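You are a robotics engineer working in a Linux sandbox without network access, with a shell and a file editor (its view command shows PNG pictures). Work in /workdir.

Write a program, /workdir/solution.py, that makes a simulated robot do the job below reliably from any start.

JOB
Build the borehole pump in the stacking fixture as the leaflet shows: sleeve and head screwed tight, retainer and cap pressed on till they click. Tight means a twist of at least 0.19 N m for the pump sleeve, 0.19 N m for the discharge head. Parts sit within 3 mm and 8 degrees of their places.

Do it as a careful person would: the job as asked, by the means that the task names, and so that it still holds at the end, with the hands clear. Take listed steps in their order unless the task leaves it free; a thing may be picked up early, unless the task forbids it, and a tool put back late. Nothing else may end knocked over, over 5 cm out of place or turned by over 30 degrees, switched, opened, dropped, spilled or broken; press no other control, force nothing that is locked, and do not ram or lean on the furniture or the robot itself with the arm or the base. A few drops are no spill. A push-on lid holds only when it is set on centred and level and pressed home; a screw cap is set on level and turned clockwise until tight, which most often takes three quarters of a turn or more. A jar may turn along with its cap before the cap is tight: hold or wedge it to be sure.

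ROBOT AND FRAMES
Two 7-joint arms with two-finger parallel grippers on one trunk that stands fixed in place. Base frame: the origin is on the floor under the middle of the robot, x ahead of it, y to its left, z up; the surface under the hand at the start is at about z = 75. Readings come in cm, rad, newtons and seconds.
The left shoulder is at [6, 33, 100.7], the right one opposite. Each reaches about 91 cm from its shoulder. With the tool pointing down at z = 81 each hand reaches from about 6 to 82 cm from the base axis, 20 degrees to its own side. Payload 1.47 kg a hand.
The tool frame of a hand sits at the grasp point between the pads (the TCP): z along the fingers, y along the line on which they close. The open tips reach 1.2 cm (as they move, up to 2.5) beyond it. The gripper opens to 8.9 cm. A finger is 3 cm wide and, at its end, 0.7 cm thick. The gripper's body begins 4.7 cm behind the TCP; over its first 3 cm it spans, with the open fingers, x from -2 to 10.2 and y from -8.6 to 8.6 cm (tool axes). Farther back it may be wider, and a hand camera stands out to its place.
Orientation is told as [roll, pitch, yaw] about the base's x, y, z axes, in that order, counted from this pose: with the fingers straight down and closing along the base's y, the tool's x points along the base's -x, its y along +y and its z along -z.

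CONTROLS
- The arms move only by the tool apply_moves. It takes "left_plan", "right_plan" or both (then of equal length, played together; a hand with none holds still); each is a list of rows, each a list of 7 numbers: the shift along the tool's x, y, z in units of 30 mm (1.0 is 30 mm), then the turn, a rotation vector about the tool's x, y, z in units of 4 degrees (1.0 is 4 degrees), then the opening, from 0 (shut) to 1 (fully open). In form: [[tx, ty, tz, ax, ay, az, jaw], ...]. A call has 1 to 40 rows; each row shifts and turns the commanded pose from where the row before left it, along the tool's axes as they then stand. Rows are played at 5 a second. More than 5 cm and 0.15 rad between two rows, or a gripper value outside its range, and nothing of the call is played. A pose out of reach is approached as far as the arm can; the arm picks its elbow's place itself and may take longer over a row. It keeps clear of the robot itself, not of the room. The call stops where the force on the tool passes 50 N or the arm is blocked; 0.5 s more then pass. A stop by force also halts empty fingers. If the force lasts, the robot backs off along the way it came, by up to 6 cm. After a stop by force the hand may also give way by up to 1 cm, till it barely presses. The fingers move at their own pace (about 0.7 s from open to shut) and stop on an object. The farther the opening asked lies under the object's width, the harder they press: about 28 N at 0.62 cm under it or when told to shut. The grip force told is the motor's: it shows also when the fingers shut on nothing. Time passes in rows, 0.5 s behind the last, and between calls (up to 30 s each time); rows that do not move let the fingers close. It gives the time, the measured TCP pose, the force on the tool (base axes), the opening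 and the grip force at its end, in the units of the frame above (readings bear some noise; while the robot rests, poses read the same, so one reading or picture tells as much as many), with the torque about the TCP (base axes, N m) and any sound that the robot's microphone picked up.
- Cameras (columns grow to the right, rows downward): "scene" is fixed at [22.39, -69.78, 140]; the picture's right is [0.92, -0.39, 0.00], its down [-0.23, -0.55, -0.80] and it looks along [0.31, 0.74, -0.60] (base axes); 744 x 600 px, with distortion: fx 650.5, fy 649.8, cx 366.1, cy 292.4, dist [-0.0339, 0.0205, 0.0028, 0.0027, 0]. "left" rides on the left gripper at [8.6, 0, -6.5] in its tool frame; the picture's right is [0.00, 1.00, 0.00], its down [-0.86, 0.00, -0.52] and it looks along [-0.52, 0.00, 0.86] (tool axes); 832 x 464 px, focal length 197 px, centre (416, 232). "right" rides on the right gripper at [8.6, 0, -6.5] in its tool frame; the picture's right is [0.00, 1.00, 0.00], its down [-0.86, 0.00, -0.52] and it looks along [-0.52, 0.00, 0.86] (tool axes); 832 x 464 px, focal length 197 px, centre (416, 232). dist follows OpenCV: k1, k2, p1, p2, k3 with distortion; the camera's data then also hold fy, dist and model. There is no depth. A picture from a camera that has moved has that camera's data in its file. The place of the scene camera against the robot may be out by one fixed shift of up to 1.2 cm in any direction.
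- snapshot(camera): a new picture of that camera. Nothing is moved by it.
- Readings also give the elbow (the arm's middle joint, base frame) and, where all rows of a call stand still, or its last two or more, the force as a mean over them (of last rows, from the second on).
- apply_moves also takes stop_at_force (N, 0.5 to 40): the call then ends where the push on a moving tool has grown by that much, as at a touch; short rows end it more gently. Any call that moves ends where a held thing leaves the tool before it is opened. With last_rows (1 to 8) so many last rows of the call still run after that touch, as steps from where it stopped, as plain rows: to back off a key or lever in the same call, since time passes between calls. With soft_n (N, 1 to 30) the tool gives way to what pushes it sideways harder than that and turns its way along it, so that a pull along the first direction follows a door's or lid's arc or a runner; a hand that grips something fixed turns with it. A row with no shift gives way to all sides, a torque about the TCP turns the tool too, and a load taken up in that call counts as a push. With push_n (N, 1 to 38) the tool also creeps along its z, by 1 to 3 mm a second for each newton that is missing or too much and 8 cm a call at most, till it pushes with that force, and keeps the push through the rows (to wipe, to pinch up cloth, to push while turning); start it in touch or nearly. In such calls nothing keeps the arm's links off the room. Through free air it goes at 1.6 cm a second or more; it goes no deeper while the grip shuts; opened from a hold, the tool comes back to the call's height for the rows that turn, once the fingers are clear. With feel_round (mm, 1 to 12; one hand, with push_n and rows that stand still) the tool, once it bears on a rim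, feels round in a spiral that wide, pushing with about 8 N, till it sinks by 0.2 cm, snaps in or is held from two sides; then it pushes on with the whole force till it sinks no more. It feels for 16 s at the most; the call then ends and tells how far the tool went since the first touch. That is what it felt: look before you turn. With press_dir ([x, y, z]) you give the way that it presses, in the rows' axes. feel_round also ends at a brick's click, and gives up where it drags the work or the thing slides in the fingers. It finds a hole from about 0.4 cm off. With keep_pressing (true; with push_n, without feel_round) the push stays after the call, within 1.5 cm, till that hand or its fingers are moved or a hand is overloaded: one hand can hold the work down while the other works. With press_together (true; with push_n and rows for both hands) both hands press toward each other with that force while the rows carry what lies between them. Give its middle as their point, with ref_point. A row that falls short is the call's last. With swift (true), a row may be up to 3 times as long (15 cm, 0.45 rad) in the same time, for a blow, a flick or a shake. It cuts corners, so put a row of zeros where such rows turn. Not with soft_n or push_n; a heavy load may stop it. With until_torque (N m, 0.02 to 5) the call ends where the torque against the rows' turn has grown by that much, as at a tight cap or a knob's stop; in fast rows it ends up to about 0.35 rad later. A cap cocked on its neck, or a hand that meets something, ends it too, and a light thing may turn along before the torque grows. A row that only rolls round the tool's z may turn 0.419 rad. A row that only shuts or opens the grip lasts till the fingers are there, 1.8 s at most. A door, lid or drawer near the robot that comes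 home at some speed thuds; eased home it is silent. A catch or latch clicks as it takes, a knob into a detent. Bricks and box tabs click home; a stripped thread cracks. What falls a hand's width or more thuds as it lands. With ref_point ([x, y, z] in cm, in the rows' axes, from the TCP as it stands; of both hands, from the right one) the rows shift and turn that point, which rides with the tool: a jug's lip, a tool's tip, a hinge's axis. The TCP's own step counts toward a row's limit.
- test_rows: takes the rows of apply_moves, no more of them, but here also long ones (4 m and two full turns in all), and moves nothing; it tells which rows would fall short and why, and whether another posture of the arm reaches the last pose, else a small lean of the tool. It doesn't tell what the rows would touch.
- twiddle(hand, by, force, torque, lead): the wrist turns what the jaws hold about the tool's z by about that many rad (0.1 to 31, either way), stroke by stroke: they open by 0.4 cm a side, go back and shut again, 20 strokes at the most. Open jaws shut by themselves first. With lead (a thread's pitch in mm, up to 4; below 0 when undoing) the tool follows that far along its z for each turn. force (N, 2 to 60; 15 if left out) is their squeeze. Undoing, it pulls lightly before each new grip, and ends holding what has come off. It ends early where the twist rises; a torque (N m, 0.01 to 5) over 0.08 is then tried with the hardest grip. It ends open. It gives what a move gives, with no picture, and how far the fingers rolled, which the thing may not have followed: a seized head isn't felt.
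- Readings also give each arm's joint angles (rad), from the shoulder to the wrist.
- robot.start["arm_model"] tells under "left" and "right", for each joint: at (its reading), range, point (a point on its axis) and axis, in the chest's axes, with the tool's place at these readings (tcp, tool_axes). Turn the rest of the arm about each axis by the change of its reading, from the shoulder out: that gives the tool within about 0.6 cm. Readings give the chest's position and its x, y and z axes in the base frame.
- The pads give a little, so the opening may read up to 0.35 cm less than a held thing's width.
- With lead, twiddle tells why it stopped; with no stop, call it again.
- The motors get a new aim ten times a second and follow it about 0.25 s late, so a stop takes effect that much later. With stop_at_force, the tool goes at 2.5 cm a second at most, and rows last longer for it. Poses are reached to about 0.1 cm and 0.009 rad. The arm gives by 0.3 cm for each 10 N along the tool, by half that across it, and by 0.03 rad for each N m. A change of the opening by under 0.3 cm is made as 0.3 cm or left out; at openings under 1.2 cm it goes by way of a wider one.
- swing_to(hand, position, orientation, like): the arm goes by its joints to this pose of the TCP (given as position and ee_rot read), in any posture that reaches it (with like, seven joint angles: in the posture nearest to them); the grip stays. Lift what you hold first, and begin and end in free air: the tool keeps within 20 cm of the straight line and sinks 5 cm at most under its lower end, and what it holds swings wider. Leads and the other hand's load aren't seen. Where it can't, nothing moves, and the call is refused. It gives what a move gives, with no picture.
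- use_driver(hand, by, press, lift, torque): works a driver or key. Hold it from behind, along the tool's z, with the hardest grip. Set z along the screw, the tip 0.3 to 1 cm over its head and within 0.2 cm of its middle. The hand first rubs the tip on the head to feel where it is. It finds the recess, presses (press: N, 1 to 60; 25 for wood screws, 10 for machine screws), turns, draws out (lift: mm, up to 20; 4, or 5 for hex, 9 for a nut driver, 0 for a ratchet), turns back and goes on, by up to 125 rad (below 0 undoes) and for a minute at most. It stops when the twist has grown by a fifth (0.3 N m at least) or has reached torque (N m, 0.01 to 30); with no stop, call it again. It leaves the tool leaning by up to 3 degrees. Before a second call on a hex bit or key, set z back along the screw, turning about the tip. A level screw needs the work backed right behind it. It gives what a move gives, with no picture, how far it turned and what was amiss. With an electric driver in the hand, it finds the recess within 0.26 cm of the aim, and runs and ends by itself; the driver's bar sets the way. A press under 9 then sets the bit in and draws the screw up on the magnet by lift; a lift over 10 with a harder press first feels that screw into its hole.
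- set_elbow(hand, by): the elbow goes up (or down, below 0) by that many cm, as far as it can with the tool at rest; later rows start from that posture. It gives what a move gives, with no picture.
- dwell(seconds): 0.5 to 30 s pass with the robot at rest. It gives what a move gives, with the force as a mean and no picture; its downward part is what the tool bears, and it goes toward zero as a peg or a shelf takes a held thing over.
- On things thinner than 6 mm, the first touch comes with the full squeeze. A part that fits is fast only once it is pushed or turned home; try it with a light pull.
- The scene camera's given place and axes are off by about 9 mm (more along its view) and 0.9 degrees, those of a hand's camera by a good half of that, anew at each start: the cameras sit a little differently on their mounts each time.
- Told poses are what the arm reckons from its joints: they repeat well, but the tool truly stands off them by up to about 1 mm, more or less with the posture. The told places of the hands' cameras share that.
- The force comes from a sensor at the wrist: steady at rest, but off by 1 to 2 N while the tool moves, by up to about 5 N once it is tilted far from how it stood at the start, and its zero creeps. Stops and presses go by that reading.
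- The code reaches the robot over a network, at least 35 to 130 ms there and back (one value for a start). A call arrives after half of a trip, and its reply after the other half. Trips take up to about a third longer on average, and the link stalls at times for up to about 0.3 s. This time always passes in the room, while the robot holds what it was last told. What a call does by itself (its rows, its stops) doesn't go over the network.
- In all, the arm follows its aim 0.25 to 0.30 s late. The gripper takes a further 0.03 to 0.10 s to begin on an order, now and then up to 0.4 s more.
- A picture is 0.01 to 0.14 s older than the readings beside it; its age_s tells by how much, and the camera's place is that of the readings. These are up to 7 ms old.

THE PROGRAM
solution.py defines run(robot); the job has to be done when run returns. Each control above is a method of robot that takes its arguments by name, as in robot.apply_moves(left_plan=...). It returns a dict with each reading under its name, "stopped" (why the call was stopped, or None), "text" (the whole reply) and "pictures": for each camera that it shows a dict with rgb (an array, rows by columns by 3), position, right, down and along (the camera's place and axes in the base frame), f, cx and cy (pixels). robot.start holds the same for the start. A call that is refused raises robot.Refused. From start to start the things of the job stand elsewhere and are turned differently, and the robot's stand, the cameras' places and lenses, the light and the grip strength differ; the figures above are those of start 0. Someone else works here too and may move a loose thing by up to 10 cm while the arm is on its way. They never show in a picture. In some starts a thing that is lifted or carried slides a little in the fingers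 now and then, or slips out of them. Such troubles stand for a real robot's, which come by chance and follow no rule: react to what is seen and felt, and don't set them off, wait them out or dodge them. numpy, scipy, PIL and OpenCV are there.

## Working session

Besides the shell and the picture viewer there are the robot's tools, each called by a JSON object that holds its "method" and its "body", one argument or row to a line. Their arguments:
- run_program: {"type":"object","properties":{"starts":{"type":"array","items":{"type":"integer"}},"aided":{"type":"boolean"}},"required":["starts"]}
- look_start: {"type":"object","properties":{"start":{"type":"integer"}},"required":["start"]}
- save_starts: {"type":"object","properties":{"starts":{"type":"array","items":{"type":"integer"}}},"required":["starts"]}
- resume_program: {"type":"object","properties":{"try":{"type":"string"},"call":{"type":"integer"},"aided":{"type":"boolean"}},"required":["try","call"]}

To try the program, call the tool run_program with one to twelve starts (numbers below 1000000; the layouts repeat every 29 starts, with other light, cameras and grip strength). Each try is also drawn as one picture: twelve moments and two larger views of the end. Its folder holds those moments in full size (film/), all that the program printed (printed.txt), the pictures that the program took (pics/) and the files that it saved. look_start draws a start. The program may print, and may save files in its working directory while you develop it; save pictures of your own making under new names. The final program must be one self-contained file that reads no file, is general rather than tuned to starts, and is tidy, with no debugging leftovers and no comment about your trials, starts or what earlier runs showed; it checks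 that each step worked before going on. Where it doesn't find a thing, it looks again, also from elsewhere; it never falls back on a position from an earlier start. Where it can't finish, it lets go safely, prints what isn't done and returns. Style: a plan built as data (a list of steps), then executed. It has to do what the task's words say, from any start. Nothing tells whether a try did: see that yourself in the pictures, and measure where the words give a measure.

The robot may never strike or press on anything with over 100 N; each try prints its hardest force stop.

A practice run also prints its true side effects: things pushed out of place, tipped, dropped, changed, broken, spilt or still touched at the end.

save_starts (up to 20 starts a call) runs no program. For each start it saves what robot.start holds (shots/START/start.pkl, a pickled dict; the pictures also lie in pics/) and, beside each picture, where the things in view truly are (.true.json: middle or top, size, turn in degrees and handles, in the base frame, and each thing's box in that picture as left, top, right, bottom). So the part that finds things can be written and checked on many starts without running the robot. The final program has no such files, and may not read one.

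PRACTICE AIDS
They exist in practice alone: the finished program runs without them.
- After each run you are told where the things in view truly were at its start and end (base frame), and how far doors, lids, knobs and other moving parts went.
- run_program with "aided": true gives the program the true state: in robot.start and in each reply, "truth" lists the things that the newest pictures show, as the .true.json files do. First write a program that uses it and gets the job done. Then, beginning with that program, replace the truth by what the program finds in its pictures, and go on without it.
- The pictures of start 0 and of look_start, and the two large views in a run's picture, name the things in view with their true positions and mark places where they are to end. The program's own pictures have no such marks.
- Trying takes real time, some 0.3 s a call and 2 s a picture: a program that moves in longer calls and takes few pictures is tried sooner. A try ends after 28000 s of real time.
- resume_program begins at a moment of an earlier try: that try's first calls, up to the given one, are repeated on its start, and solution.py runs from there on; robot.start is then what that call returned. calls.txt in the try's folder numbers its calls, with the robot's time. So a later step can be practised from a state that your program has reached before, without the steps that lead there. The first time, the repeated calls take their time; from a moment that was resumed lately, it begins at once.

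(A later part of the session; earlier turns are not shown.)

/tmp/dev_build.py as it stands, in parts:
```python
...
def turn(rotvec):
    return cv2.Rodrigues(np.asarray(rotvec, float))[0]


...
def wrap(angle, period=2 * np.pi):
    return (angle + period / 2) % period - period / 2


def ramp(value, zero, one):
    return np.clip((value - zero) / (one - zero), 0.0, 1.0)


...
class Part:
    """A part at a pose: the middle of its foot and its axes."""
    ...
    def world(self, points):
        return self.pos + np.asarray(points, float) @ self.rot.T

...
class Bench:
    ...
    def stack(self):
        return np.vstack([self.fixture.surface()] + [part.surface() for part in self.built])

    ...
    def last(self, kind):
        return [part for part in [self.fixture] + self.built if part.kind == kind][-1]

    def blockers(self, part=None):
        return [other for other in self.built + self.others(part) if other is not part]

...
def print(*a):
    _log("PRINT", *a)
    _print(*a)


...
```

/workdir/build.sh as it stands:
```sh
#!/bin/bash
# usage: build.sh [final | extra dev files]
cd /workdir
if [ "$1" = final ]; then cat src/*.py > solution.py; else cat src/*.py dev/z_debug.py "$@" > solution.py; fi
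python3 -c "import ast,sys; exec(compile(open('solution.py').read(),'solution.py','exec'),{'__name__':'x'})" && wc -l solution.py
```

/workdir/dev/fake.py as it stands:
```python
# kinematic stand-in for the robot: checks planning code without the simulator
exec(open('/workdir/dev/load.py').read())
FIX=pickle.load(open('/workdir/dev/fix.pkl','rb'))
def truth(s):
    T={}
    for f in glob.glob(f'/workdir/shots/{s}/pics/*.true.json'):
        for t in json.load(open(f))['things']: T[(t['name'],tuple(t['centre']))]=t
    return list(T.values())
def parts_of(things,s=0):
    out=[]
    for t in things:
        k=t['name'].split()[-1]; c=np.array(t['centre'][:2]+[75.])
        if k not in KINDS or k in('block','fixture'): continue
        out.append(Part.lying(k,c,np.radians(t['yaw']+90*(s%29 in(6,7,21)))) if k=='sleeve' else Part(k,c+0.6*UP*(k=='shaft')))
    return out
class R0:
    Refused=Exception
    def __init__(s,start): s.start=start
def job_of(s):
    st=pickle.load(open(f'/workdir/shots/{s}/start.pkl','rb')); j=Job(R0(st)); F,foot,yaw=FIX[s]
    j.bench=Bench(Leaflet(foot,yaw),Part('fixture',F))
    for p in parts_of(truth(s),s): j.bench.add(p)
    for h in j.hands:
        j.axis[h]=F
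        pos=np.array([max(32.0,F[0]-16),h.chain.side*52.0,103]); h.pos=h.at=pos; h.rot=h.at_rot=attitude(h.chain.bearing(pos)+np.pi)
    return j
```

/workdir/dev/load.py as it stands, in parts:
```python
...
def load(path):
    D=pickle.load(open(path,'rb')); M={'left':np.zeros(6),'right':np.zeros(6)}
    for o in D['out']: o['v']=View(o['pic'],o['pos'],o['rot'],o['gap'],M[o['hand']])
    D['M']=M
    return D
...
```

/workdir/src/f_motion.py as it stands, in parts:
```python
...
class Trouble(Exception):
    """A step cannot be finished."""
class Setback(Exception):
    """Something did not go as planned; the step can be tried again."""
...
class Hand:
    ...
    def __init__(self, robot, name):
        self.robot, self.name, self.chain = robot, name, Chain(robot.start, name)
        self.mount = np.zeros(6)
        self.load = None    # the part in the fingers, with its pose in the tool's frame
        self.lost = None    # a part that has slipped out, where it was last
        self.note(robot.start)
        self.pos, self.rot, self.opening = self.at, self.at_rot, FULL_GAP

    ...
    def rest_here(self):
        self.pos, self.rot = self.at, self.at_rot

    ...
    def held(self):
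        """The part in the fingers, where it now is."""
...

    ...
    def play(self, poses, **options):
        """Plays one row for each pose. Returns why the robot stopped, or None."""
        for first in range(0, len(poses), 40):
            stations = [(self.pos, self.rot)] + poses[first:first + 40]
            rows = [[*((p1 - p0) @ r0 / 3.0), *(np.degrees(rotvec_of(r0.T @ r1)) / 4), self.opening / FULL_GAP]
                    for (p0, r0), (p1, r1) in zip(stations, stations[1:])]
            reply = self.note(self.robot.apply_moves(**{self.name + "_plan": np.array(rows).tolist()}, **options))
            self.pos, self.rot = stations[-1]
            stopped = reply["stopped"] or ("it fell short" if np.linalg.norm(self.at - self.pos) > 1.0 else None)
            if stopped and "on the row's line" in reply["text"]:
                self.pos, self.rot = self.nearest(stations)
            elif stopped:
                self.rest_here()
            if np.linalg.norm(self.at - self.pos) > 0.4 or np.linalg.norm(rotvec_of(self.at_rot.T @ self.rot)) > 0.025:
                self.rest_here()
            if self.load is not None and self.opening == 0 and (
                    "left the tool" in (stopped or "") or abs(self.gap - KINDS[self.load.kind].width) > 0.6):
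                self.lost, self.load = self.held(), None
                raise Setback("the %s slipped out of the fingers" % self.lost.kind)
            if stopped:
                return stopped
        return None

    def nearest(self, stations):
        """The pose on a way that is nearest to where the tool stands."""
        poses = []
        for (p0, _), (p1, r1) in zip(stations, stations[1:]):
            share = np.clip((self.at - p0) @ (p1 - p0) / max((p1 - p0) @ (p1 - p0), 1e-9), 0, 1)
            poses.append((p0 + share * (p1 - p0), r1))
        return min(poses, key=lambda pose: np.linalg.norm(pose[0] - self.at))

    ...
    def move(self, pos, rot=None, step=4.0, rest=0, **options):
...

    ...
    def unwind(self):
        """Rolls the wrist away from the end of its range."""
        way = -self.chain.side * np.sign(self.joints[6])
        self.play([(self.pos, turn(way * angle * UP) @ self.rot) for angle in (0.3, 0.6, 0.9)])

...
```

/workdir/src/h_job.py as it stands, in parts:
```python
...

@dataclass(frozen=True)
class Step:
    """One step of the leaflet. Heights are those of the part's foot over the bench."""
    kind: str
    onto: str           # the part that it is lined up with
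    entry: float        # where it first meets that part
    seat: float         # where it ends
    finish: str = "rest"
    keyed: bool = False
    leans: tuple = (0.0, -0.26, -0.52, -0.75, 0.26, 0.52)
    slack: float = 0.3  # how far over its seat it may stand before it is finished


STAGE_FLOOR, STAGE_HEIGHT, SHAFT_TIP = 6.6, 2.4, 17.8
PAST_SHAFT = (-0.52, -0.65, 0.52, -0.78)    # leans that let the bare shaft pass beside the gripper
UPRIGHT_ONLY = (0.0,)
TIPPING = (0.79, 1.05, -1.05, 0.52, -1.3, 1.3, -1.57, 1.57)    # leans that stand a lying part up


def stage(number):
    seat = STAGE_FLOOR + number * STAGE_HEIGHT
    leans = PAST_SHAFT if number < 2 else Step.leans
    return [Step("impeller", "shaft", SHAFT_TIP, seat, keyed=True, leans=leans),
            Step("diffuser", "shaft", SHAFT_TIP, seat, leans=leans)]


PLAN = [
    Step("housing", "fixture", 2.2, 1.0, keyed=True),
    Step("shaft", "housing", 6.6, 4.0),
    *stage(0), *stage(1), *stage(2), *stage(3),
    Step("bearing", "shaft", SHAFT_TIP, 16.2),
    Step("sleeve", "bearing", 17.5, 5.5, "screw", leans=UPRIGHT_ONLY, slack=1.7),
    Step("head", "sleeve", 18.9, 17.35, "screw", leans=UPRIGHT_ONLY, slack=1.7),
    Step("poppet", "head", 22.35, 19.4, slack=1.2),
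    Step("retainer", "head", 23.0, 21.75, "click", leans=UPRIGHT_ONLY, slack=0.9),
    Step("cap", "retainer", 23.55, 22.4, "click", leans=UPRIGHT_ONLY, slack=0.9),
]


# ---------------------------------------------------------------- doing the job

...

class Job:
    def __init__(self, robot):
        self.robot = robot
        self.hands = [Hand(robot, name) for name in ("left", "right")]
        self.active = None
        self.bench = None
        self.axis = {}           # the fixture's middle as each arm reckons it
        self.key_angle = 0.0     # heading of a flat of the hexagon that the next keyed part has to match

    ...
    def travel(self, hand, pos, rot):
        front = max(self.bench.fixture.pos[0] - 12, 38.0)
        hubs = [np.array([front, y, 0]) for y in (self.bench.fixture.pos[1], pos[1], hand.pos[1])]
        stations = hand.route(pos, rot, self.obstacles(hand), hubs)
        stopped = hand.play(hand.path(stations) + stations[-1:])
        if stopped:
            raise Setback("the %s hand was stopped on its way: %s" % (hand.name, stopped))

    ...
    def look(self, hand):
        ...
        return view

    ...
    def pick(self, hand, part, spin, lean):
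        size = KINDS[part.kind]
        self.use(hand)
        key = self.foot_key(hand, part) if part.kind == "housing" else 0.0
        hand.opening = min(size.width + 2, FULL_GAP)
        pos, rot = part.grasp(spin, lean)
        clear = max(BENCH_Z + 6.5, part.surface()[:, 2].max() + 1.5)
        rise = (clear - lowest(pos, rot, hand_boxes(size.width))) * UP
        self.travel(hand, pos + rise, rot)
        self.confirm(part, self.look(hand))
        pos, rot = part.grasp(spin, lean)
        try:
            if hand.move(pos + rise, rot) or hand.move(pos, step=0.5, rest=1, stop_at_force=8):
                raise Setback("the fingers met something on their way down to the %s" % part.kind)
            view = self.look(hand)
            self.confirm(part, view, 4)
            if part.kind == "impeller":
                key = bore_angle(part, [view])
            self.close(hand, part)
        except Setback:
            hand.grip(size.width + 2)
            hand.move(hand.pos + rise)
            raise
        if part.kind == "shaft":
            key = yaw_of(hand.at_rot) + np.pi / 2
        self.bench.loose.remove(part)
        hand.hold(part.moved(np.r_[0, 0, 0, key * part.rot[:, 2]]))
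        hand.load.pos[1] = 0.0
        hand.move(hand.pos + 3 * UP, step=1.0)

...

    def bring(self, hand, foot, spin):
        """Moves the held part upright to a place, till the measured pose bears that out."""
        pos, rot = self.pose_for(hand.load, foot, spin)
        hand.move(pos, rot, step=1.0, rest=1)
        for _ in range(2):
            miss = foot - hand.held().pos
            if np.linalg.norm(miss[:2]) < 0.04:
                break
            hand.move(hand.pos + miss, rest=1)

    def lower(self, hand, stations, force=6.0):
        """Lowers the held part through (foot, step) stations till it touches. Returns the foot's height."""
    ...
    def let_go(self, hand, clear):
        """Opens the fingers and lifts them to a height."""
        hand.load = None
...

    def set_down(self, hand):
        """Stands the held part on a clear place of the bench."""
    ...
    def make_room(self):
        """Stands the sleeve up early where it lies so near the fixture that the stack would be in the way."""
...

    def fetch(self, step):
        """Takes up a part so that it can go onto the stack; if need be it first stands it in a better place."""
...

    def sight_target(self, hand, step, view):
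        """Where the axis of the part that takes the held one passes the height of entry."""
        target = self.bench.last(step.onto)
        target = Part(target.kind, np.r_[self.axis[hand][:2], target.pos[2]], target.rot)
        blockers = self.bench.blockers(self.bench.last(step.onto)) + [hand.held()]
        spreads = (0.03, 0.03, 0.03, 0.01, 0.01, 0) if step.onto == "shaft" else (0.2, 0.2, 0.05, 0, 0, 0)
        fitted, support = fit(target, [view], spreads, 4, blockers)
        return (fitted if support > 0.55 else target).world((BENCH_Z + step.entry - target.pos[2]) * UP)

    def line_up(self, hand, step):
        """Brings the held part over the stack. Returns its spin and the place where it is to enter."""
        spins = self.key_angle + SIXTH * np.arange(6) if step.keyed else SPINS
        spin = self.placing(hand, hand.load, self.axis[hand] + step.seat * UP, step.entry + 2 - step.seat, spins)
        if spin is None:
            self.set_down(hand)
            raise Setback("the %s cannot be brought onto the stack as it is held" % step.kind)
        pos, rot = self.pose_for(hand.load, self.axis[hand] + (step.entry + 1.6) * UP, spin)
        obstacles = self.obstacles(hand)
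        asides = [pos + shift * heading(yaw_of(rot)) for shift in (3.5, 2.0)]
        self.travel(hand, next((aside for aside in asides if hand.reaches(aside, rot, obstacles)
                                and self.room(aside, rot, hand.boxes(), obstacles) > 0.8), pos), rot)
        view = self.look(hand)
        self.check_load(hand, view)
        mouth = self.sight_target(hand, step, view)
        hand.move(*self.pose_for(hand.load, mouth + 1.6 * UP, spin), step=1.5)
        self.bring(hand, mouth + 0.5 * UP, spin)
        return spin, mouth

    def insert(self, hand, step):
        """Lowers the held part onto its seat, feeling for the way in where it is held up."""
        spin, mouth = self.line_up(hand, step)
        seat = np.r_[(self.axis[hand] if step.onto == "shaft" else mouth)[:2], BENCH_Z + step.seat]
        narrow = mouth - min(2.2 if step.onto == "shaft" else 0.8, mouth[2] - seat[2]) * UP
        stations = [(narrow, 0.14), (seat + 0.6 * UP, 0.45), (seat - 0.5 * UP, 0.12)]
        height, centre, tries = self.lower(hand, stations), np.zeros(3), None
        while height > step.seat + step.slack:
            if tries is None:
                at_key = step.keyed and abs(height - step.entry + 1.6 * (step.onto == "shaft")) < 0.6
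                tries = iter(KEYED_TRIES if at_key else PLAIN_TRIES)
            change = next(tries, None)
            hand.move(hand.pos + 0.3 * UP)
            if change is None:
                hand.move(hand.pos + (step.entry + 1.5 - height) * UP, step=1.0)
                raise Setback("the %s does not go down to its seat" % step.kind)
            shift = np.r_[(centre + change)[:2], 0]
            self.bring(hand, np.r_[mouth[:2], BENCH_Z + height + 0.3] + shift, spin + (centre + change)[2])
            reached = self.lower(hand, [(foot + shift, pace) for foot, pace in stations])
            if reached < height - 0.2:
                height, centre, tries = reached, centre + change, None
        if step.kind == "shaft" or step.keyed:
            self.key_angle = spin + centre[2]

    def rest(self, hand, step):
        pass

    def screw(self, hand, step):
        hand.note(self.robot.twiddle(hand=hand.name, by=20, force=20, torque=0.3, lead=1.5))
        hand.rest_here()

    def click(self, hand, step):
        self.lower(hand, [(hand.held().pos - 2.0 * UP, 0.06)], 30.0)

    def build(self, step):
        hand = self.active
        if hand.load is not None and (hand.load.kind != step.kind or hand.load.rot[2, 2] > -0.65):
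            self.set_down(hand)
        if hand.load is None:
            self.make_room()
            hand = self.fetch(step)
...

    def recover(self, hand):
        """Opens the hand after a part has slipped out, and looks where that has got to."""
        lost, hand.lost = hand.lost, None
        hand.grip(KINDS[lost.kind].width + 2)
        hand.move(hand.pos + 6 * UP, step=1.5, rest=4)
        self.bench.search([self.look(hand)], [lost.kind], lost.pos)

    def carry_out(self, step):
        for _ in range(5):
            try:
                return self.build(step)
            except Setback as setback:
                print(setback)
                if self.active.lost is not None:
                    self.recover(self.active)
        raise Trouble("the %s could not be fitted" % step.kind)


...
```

{"method": "resume_program", "body": {
  "try": "010_start26",
  "call": 41
}}

```text
start 26: the program ran to its end; ended at 348 s after 100 calls; force stops 0; side effects: bp intake is still touched; picture: runs/011_start26/film.png
truly, at the start (base frame, cm): intake housing middle [58.3, 40.0, 77.8], turned -68.0 degrees; pump shaft middle [68.4, 11.8, 82.5], turned -65.0 degrees; stage impeller middle [43.0, -1.9, 76.2], turned -103.0 degrees; stage diffuser middle [37.0, 18.5, 76.2], turned -173.0 degrees; stage impeller middle [44.9, 36.7, 76.2], turned 93.0 degrees; stage diffuser middle [63.9, -40.2, 76.2], turned 171.0 degrees; stage impeller middle [68.1, -3.7, 76.2], turned -158.0 degrees; stage diffuser middle [43.1, -45.6, 76.2], turned -95.0 degrees; stage impeller middle [59.4, 20.2, 76.2], turned 104.0 degrees; stage diffuser middle [43.9, -28.6, 76.2], turned 83.0 degrees; top bearing middle [48.7, 8.2, 75.8], turned 166.0 degrees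; valve poppet middle [42.1, -9.6, 76.8], turned -164.0 degrees; pump sleeve middle [42.1, -19.2, 77.7], turned 0.0 degrees; discharge head middle [55.5, -20.9, 77.5], turned -115.0 degrees; valve retainer middle [56.4, -13.1, 75.9], turned 140.0 degrees; outlet cap middle [63.7, -22.6, 75.6], turned -23.0 degrees
truly, at the end (base frame, cm): intake housing middle [58.1, 0.1, 79.9], turned -67.0 degrees; pump shaft middle [68.4, 11.8, 82.5], turned -65.0 degrees; stage impeller middle [43.0, -1.9, 76.2], turned -103.0 degrees; stage diffuser middle [37.0, 18.5, 76.2], turned -173.0 degrees; stage impeller middle [44.9, 36.7, 76.2], turned 93.0 degrees; stage diffuser middle [63.9, -40.2, 76.2], turned 171.0 degrees; stage impeller middle [68.1, -3.7, 76.2], turned -158.0 degrees; stage diffuser middle [43.1, -45.6, 76.2], turned -95.0 degrees; stage impeller middle [59.4, 20.2, 76.2], turned 104.0 degrees; stage diffuser middle [43.9, -28.6, 76.2], turned 83.0 degrees; top bearing middle [48.7, 8.2, 75.8], turned 166.0 degrees; valve poppet middle [42.1, -9.6, 76.8], turned -164.0 degrees; pump sleeve middle [42.1, -19.2, 77.7], turned 0.0 degrees; discharge head middle [55.5, -20.9, 77.5], turned -115.0 degrees; valve retainer middle [56.4, -13.1, 75.9], turned 140.0 degrees; outlet cap middle [63.7, -22.6, 75.6], turned -23.0 degrees
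 z of: [4.363, -2.793] stopped in row 15 (left hand): the force on th
B 0.15 0 0 h 1.84 -> 0.93 [ 0.08 -0.05] rot [ 0.3  0.2 -3.1] [-9.0, 3.6, 5.8] 8s left joints allow a turn about the tool's z of: [4.014, -3.142]
B 0 -0.25 0 h 2.20 -> 1.01 [ 0.01 -0.08] rot [ 0.7  0.7 -2.5] [-10.2, 10.9, 5.6] 9s left joints allow a turn about the tool's z of: [4.014, -2.967]
B -0.2 0.2 5 h 2.17 -> 1.14 [-0.12 -0.04] rot [0.1 0.1 2.3] [-7.6, 0.9, 6.0] 9s left joints allow a turn about the tool's z of: [4.189, -2.967]
B 0.1 0.1 -10 h 2.37 -> 2.33 [ 0.4  -0.21] rot [ -0.4   0.1 -11.9] [-1.8, -0.6, 3.0] 8s left joints allow a turn about the tool's z of: [3.84, -3.142]
B 0 0 18 h 2.30 -> 2.26 [-0.11 -0.07] rot [ 0.1  0.6 16. ] [-10.6, 4.2, 8.5] 8s left joints allow a turn about the tool's z of: [4.363, -2.793]
C 0.15 0 0 h 2.31 -> 1.16 [-0.1  -0.06] rot [ 0.4  0.6 -0.3] [-0.1, 0.4, -1.7] 5s left joints allow a turn about the tool's z of: [4.014, -2.967] the left tool went since the first touch: [-0.
C 0 -0.25 0 h 2.23 -> 1.15 [-0.13 -0.07] rot [ 0.3 -0.4 -0.3] [0.2, 0.3, -2.8] 3s left joints allow a turn about the tool's z of: [4.014, -2.967] the left tool went since the first touch: [-0.
C -0.2 0.2 5 h 2.32 -> 1.96 [-0.71  0.05] rot [-0.1 -0.3  0.5] [-0.7, 0.4, 6.3] 17s left joints allow a turn about the tool's z of: [4.014, -2.967] the left tool went since the first touch: [-0.
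C 0.1 0.1 -10 h 2.34 -> 1.99 [-0.36  0.03] rot [ 0.  -0.3 -8. ] [2.0, 1.4, 0.0] 17s left joints allow a turn about the tool's z of: [3.84, -3.142] the left tool went since the first touch: [-0.4
C 0 0 18 h 2.22 -> 2.37 [0.6  0.69] rot [ 0.4 -0.1 19.4] [-1.5, 1.2, 7.5] 14s left joints allow a turn about the tool's z of: [4.363, -2.793] the left tool went since the first touch: [0.5
D 0.15 0 0 h 2.23 -> 2.19 [ 0.27 -0.02] rot [-0.7 -0.3 -0.2] [-1.0, 0.6, 5.2] 4s left joints allow a turn about the tool's z of: [4.014, -2.967]
D 0 -0.25 0 h 2.25 -> 2.22 [ 0.05 -0.2 ] rot [-0.7  0.1 -0.2] [-0.6, 0.6, 5.3] 4s left joints allow a turn about the tool's z of: [4.014, -2.967]
D -0.2 0.2 5 h 2.10 -> 2.08 [-0.29  0.07] rot [-0.1 -0.7  4.8] [-0.9, -1.0, 4.4] 4s left joints allow a turn about the tool's z of: [4.189, -2.967]
D 0.1 0.1 -10 h 2.19 -> 2.18 [ 0.16 -0.09] rot [ -0.9  -0.5 -10. ] [-0.2, -0.5, 6.3] 4s left joints allow a turn about the tool's z of: [3.84, -3.142]
D 0 0 18 h 2.23 -> 2.19 [ 0.06 -0.03] rot [-1.1 -0.8 18.1] [-1.8, 1.2, 6.6] 4s left joints allow a turn about the tool's z of: [4.363, -2.793]
```

```bash
cd /workdir; sed 's/left joints allow a turn about the tool.s z of: \[[^]]*\]//' runs/011_start26/printed.txt | cut -c1-230 | grep -E "^(A|C)"
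```

```text
A 0.15 0 0 h 1.99 -> 2.00 [ 0.04 -0.02] rot [ 0.   0.1 -0.1] [-3.2, 0.9, -1.8] 3s  stopped in row 14 (left hand): the force on th
A 0 -0.25 0 h 2.15 -> 2.09 [ 0.1  -0.19] rot [ 0.   0.1 -0.1] [-0.9, 0.7, -3.5] 3s  stopped in row 14 (left hand): the force on th
A -0.2 0.2 5 h 2.23 -> 2.15 [-0.12  0.19] rot [0.4 0.1 4.9] [0.0, -0.1, -2.3] 4s  stopped in row 16 (left hand): the force on th
A 0.1 0.1 -10 h 2.03 -> 1.96 [0.07 0.01] rot [-0.1 -0.  -9.8] [-1.5, -1.8, -2.9] 3s  stopped in row 15 (left hand): the force on the
A 0 0 18 h 2.10 -> 2.08 [ 0.03 -0.06] rot [ 0.1  0.1 18.2] [0.2, -1.1, -1.8] 3s  stopped in row 15 (left hand): the force on th
C 0.15 0 0 h 2.31 -> 1.16 [-0.1  -0.06] rot [ 0.4  0.6 -0.3] [-0.1, 0.4, -1.7] 5s  the left tool went since the first touch: [-0.
C 0 -0.25 0 h 2.23 -> 1.15 [-0.13 -0.07] rot [ 0.3 -0.4 -0.3] [0.2, 0.3, -2.8] 3s  the left tool went since the first touch: [-0.
C -0.2 0.2 5 h 2.32 -> 1.96 [-0.71  0.05] rot [-0.1 -0.3  0.5] [-0.7, 0.4, 6.3] 17s  the left tool went since the first touch: [-0.
C 0.1 0.1 -10 h 2.34 -> 1.99 [-0.36  0.03] rot [ 0.  -0.3 -8. ] [2.0, 1.4, 0.0] 17s  the left tool went since the first touch: [-0.4
C 0 0 18 h 2.22 -> 2.37 [0.6  0.69] rot [ 0.4 -0.1 19.4] [-1.5, 1.2, 7.5] 14s  the left tool went since the first touch: [0.5
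```

```bash
cd /workdir; python - <<'E'
import re
p='src/h_job.py'; s=open(p).read()
a=s.index('@dataclass(frozen=True)\nclass Step'); b=s.index('class Job:')
s=s[:a]+'''@dataclass(frozen=True)
class Step:
    """One step of the leaflet. Heights are those of the part's foot over the bench."""
    kind: str
    onto: str             # the part that it is lined up with
    entry: float          # where it first meets that part
    seat: float           # where it comes to rest
    slack: float = 0.3    # how far from its seat it may seem to stand
    finish: str = None    # "screw" or "click"
    sinks: float = 0.0    # how much farther that takes it
    key: float = 0.0      # for a hexagon: how far its flats stick out for each rad that it is turned amiss
    leans: tuple = (0.0, -0.26, -0.52, -0.75, 0.26, 0.52)


STAGE_FLOOR, STAGE_HEIGHT, SHAFT_TIP = 6.6, 2.4, 17.8
PAST_SHAFT = (-0.52, -0.65, 0.52, -0.78)    # leans that let the bare shaft pass beside the gripper
UPRIGHT_ONLY = (0.0,)
TIPPING = (0.79, 1.05, -1.05, 0.52, -1.3, 1.3, -1.57, 1.57)    # leans that stand a lying part up


def stage(number):
    seat = STAGE_FLOOR + number * STAGE_HEIGHT
    leans = PAST_SHAFT if number < 2 else Step.leans
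    return [Step("impeller", "shaft", SHAFT_TIP, seat, key=0.35, leans=leans),
            Step("diffuser", "shaft", SHAFT_TIP, seat, leans=leans)]


PLAN = [
    Step("housing", "fixture", 2.2, 1.0, 0.45, key=0.7),
    Step("shaft", "housing", 6.6, 4.0, 0.9),
    *stage(0), *stage(1), *stage(2), *stage(3),
    Step("bearing", "shaft", SHAFT_TIP, 16.2),
    Step("sleeve", "bearing", 17.5, 6.15, 0.35, "screw", 0.55, leans=UPRIGHT_ONLY),
    Step("head", "sleeve", 19.0, 17.95, 0.35, "screw", 0.45, leans=UPRIGHT_ONLY),
    Step("poppet", "head", 22.5, 19.6, 0.6),
    Step("retainer", "head", 22.9, 21.97, 0.25, "click", 0.1, leans=UPRIGHT_ONLY),
    Step("cap", "retainer", 23.65, 22.9, 0.22, "click", 0.2, leans=UPRIGHT_ONLY),
]


# ---------------------------------------------------------------- doing the job

CAMERA = np.array([8.6, 0.0, -6.5])
SIXTH = np.pi / 3
SPINS = np.radians(np.arange(0, 360, 15))


class WayIn:
    """Weighs where the way in lies, as a change of x, y and spin, from the touches that did not find it."""

    def __init__(self, around, key):
        shifts, spins = np.arange(-0.51, 0.52, 0.03), np.radians(np.arange(-30, 30, 2.0)) if key else [0.0]
        grid = np.stack(np.meshgrid(shifts, shifts, spins, indexing="ij"), -1)
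        self.prior = (1 + (grid[..., :2] ** 2).sum(-1) / 0.14 ** 2) ** -2 / (1 + (grid[..., 2] * key / 0.03) ** 2)
        self.guesses, self.key, self.misfits, self.heights = grid + around, key, [], []

    def note(self, place, height):
        off = self.guesses - place
        self.misfits.append(np.hypot(off[..., 0], off[..., 1]) + self.key * np.abs(wrap(off[..., 2], SIXTH)))
        self.heights.append(height)

    def best(self):
        """The likeliest place. On a chamfer, a touch is the deeper the nearer it is to the way in."""
        misfits, heights = np.array(self.misfits), np.reshape(self.heights, (-1, 1, 1, 1))
        agreement = 0.0
        for slope in (0, 1, 2):
            floors = heights - slope * np.minimum(misfits, 0.25)
            agreement = agreement + np.prod(1 / (1 + ((floors - floors.mean(0)) / 0.08) ** 2), 0)
        weights = self.prior * agreement * np.prod(0.03 + ramp(misfits, 0.03, 0.11), 0)
        weights = ndimage.gaussian_filter(weights, 1.0, mode="nearest")
        return self.guesses[np.unravel_index(weights.argmax(), weights.shape)]


'''+s[b:]
a=s.index('    def sight_target'); b=s.index('    def line_up')
s=s[:a]+'''    def sight_target(self, hand, step, view):
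        """Where the axis of the part that takes the held one passes the height of entry."""
        axis, built = self.axis[hand], self.bench.last(step.onto)
        if step.onto != "shaft":
            target = Part(built.kind, np.r_[axis[:2], built.pos[2]], built.rot)
            fitted, support = fit(target, [view], (0.1, 0.1, 0.05, 0, 0, 0), 4, self.bench.blockers(built) + [hand.held()])
            axis = fitted.pos if support > 0.6 else axis
        return np.r_[axis[:2], BENCH_Z + step.entry]

'''+s[b:]
s=s.replace("if step.keyed else SPINS","if step.key else SPINS")
a=s.index('    def insert('); b=s.index('    def recover')
s=s[:a]+'''    def insert(self, hand, step):
        """Lowers the held part onto its seat, feeling for the way in where it is held up."""
        spin, mouth = self.line_up(hand, step)
        seat, change, way = np.r_[mouth[:2], BENCH_Z + step.seat], np.zeros(3), None
        narrow = mouth - min(2.2 if step.onto == "shaft" else 0.8, step.entry - step.seat) * UP
        stations = [(narrow, 0.14), (seat + 0.8 * UP, 0.45), (seat - (step.slack + 0.6) * UP, 0.12)]
        for _ in range(28):
            height = self.lower(hand, [(foot + np.r_[change[:2], 0], pace) for foot, pace in stations])
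            if height < step.seat + step.slack:
                break
            place = np.r_[(hand.held().pos - mouth)[:2], change[2]]
            if way is None or height < min(way.heights) - 0.45:
                at_key = abs(height - step.entry + 1.6 * (step.onto == "shaft")) < 0.6
                way = WayIn(place, step.key * at_key)
            way.note(place, height)
            change = way.best()
            hand.move(hand.pos + 0.4 * UP)
            self.bring(hand, np.r_[mouth[:2] + change[:2], BENCH_Z + height + 0.4], spin + change[2], 0.06)
        if abs(height - step.seat) > step.slack + 0.25 * (height < step.seat):
            hand.move(hand.pos + (step.entry + 1.5 - height) * UP, step=1.0)
            raise Setback("the %s does not come to rest on its seat" % step.kind)
        if step.kind == "shaft" or step.key:
            self.key_angle = spin + change[2]

    def screw(self, hand, step):
        """Turns the part clockwise till the twist shows it to be tight."""
        hand.load, rolled = None, 0.0
        for _ in range(3):
            reply = hand.note(self.robot.twiddle(hand=hand.name, by=24, force=20, torque=0.3, lead=2.0))
            hand.rest_here()
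            rolled += abs(reply.get("fingers rolled", 0))
            if "torque asked" in (reply["stopped"] or ""):
                return
        raise Trouble("the %s does not get tight" % step.kind)

    def click(self, hand, step):
        """Presses the part home till it is heard to snap in."""
        hand.play([(hand.pos, hand.rot)] * 8, push_n=26)
        if "snap" not in hand.reply["text"]:
            print("no snap")
            hand.play([(hand.pos, hand.rot)] * 10, push_n=36)
        hand.rest_here()

    def build(self, step):
        hand = self.active
        if hand.load is not None and (hand.load.kind != step.kind or hand.load.rot[2, 2] > -0.65):
            self.set_down(hand)
        if hand.load is None:
            self.make_room()
            hand = self.fetch(step)
        self.insert(hand, step)
        if step.finish:
            getattr(self, step.finish)(hand, step)
        part = Part(step.kind, self.bench.fixture.pos + (step.seat - step.sinks) * UP)
        self.bench.built.append(part)
        self.let_go(hand, self.bench.top() + 1.5)
        view = self.look(hand)
        fitted, support = fit(part, [view], (0.15, 0.15, 0.1, 0.01, 0.01, 0), 5, self.bench.blockers(part))

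'''+s[b:]
s=s.replace('''    def bring(self, hand, foot, spin):''','''    def bring(self, hand, foot, spin, within=0.04):''').replace("np.linalg.norm(miss[:2]) < 0.04","np.linalg.norm(miss[:2]) < within")
s=s.replace('''        for _ in range(5):
            try:
                return self.build(step)
            except Setback as setback:
                print(setback)
''','''        for _ in range(6):
            try:
                return self.build(step)
            except Setback as setback:
                print(setback)
                if "seat" in str(setback):
                    self.fails = getattr(self, "fails", 0) + 1
                    if self.fails > 1:
                        break
''')
s=s.replace('''        hand.load.pos[1] = 0.0
''','''        hand.load.pos[1], hand.load_gap = 0.0, hand.gap
''')
open(p,'w').write(s)
p='src/f_motion.py'; s=open(p).read()
a=s.index("            if self.load is not None and self.opening == 0 and ("); b=s.index("            if stopped:\n                return stopped")
s=s[:a]+'''            if self.load is not None:
                self.feel_load(stopped or "")
'''+s[b:]
s=s.replace('''    def nearest(self''','''    def feel_load(self, stopped):
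        """Notes from the fingers whether the load has slipped out, or down to its narrower end."""
        size = KINDS[self.load.kind]
        if "left the tool" in stopped or self.gap < 0.7 * self.load_gap:
            self.lost, self.load = self.held(), None
            raise Setback("the %s slipped out of the fingers" % self.lost.kind)
        if self.gap < 0.9 * self.load_gap:
            self.load.pos = self.load.world(-max(size.height - size.low - 1.0, 0) * UP)
            self.load_gap = self.gap
            raise Setback("the %s slid down in the fingers" % self.load.kind)

    def nearest(self''')
s=s.replace('''        self.lost = None    #''','''        self.load_gap = 0   # the fingers' gap on that part
        self.lost = None    #''')
open(p,'w').write(s)
E
python - <<'E'
import pickle
R=pickle.load(open('/workdir/runs/010_start26/replies.pkl','rb'))
print([k for k in R[455][2] if not k.startswith(('left_','right_'))], R[455][2].get('heard'), R[348][2]['fingers rolled'])
E
./build.sh; cat dev/t_smoke.py | head -60
```

```text
['stopped', 'text', 'time_s', "right joints allow a turn about the tool's z of", 'chest position', 'chest axes', 'heard', 'truth', 'pictures'] snap 17.977
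1661 solution.py
# runs the real code against a kinematic robot whose pictures are warped from the start pictures
exec(open('/workdir/dev/fake.py').read())
class Fake:
    Refused=KeyError
    def __init__(s,n):
        s.start=pickle.load(open(f'/workdir/shots/{n}/start.pkl','rb')); s.r=dict(s.start); s.r['pictures']={}
        s.v=[View(s.start['pictures'][h],None,None,8.9,np.zeros(6)) for h in('left','right')]
    def pose(s,h): return np.array(s.r[h+'_position']),Rotation.from_euler('xyz',s.r[h+'_ee_rot']).as_matrix()@TOOL_DOWN
    def apply_moves(s,**k):
        h='left' if 'left_plan' in k else 'right'; p,R=s.pose(h)
        for row in k[h+'_plan']:
            assert np.linalg.norm(row[:3])*3<=5 and (np.linalg.norm(row[3:6])*4<=8.59 or np.abs(row[3:5]).max()<1e-6),row
            p=p+R@np.array(row[:3])*3; R=R@turn(np.radians(row[3:6])*4)
        s.r[h+'_position']=p.tolist(); s.r[h+'_ee_rot']=Rotation.from_matrix(R@TOOL_DOWN).as_euler('xyz').tolist(); s.r[h+'_finger_gap']=row[6]*8.9
        return dict(s.r)
    def swing_to(s,**k): return dict(s.r)
    def snapshot(s,camera):
        p,R=s.pose(camera); c=p+R@CAMERA; ax=np.array([[0,1,0],[-.857,0,-.515],[-.515,0,.857]])@R.T
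        u,v=np.meshgrid(np.arange(832)-415.5,np.arange(464)-231.5); d=np.stack([u/197,v/197,np.ones_like(u)],-1)@ax
        P=c+d*((76-c[2])/np.minimum(d[...,2:],-1e-3)); src=s.v[camera=='right']
        rgb=src.sample(src.rgb,src.project(P),(20,80,120))
        return dict(s.r,pictures={camera:dict(rgb=rgb,position=c,right=ax[0],down=ax[1],along=ax[2],f=197,cx=416,cy=232)})
run(Fake(int(sys.argv[1])))
```

```bash
cd /workdir; cat > /tmp/a.py <<'E'
exec(open('dev/load.py').read())
rng=np.random.default_rng(0)
for key,slope,clear,sig,sth in ((0,0,0.08,0.1,0),(0,0,0.05,0.1,0),(0,2,0.05,0.1,0),(0.7,2,0.07,0.08,2),(0.7,2,0.07,0.08,10),(0.35,0,0.06,0.03,12)):
    N=[]
    for t in range(25):
        true=np.r_[rng.normal(0,sig,2),np.radians(rng.normal(0,sth))]; c=np.zeros(3); way=None
        for n in range(1,30):
            place=c+np.r_[rng.normal(0,0.03,2),0]; off=true-place
            m=max(np.hypot(*off[:2]),0)+0; k=key*abs(wrap(off[2],SIXTH)); m=max(m,k)+0.5*min(m,k)
            if m<clear: break
            way=way or WayIn(place,key); way.note(place,slope*min(m,0.2)+rng.normal(0,0.04)); c=way.best()
        N.append(n)
    print(key,slope,clear,sig,sth,np.mean(N),sorted(N)[-5:])
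E
time python /tmp/a.py; timeout 200 python dev/t_smoke.py 26 | tail -5
```

```text
0 0 0.08 0.1 0 6.6 [8, 12, 17, 27, 29]
0 0 0.05 0.1 0 13.96 [29, 29, 29, 29, 29]
0 2 0.05 0.1 0 6.88 [12, 12, 12, 13, 15]
0.7 2 0.07 0.08 2 4.04 [7, 7, 7, 7, 7]
0.7 2 0.07 0.08 10 8.4 [14, 14, 17, 29, 29]
0.35 0 0.06 0.03 12 14.04 [29, 29, 29, 29, 29]
real	0m13.967s
user	0m12.560s
sys	0m1.584s
Traceback (most recent call last):
  File "/workdir/dev/t_smoke.py", line 23, in <module>
    run(Fake(int(sys.argv[1])))
    ~~~^^^^^^^^^^^^^^^^^^^^^^^^
  File "<string>", line 1541, in run
  File "<string>", line 1178, in survey
  File "<string>", line 858, in unwind
  File "<string>", line 796, in play
  File "/workdir/dev/t_smoke.py", line 12, in apply_moves
    assert np.linalg.norm(row[:3])*3<=5 and (np.linalg.norm(row[3:6])*4<=8.59 or np.abs(row[3:5]).max()<1e-6),row
           ^^^^^^^^^^^^^^^^^^^^^^^^^^^^^^^^^^^^^^^^^^^^^^^^^^^^^^^^^^^^^^^^^^^^^^^^^^^^^^^^^^^^^^^^^^^^^^^^^^
AssertionError: [0.0, 0.0, 0.0, 0.008594361197385544, -1.5765472348949104e-18, 4.297174869117112, 1.0]
```

```bash
cd /workdir; python - <<'E'
p='src/h_job.py'; s=open(p).read()
s=s.replace("def __init__(self, around, key):","def __init__(self, around, key, give):")
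s=s.replace("self.guesses, self.key, self.misfits, self.heights = grid + around, key, [], []","self.guesses, self.key, self.give = grid + around, key, give\n        self.misfits, self.heights = [], []")
s=s.replace("self.misfits.append(np.hypot(off[..., 0], off[..., 1]) + self.key * np.abs(wrap(off[..., 2], SIXTH)))","aside = np.maximum(np.hypot(off[..., 0], off[..., 1]) - self.give, 0)\n        self.misfits.append(aside + self.key * np.abs(wrap(off[..., 2], SIXTH)))")
s=s.replace("way = WayIn(place, step.key * at_key)","way = WayIn(place, step.key * at_key, 0.2 * (at_key and step.kind == \"impeller\"))")
s=s.replace("key=0.35","key=0.5")
open(p,'w').write(s)
p='src/f_motion.py'; s=open(p).read()
s=s.replace("""        way = -self.chain.side * np.sign(self.joints[6])
        self.play([(self.pos, turn(way * angle * UP) @ self.rot) for angle in (0.3, 0.6, 0.9)])""","""        way = self.chain.side * np.sign(self.joints[6])
        self.play([(self.pos, self.rot @ turn([0, 0, way * angle])) for angle in (0.3, 0.6, 0.9)])""")
open(p,'w').write(s)
E
sed -i 's/way=way or WayIn(place,key)/way=way or WayIn(place,key,0.2*(key==0.5))/; s/(0.35,0,0.06,0.03,12))/(0.5,0,0.06,0.0,12))/; s/for key,slope,clear,sig,sth in (.*(0.5,/for key,slope,clear,sig,sth in ((0.7,2,0.07,0.08,2),(0.5,/' /tmp/a.py; python /tmp/a.py; ./build.sh; timeout 300 python dev/t_smoke.py 26 | tail -5
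```

```text
0.7 2 0.07 0.08 2 3.88 [5, 6, 6, 7, 7]
0.5 0 0.06 0.0 12 16.88 [29, 29, 29, 29, 29]
1663 solution.py
Not done: the housing is not to be seen
```

```bash
cd /workdir; python - <<'E'
p='src/h_job.py'; s=open(p).read()
a=s.index("    def __init__(self, around, key, give):"); b=s.index("    def best(self):")
s=s[:a]+'''    def __init__(self, around, key, centred):
        shifts = [0.0] if centred else np.arange(-0.51, 0.52, 0.03)
        spins = np.radians(np.arange(-30, 30, 2.0)) if key else [0.0]
        grid = np.stack(np.meshgrid(shifts, shifts, spins, indexing="ij"), -1)
        self.prior = (1 + (grid[..., :2] ** 2).sum(-1) / 0.14 ** 2) ** -2 / (1 + (grid[..., 2] * key / 0.03) ** 2)
        self.guesses, self.key, self.centred = grid + around, key, centred
        self.misfits, self.heights = [], []

    def note(self, place, height):
        off = self.guesses - place
        aside = 0.0 if self.centred else np.hypot(off[..., 0], off[..., 1])
        self.misfits.append(aside + self.key * np.abs(wrap(off[..., 2], SIXTH)))
        self.heights.append(height)

'''+s[b:]
s=s.replace("0.2 * (at_key and step.kind == \"impeller\"))","at_key and step.kind == \"impeller\")")
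open(p,'w').write(s)
E
sed -i 's/0.2\*(key==0.5)/key==0.5/' /tmp/a.py; python /tmp/a.py; ./build.sh
```

```text
0.7 2 0.07 0.08 2 3.88 [5, 6, 6, 7, 7]
0.5 0 0.06 0.0 12 10.4 [29, 29, 29, 29, 29]
1664 solution.py
```

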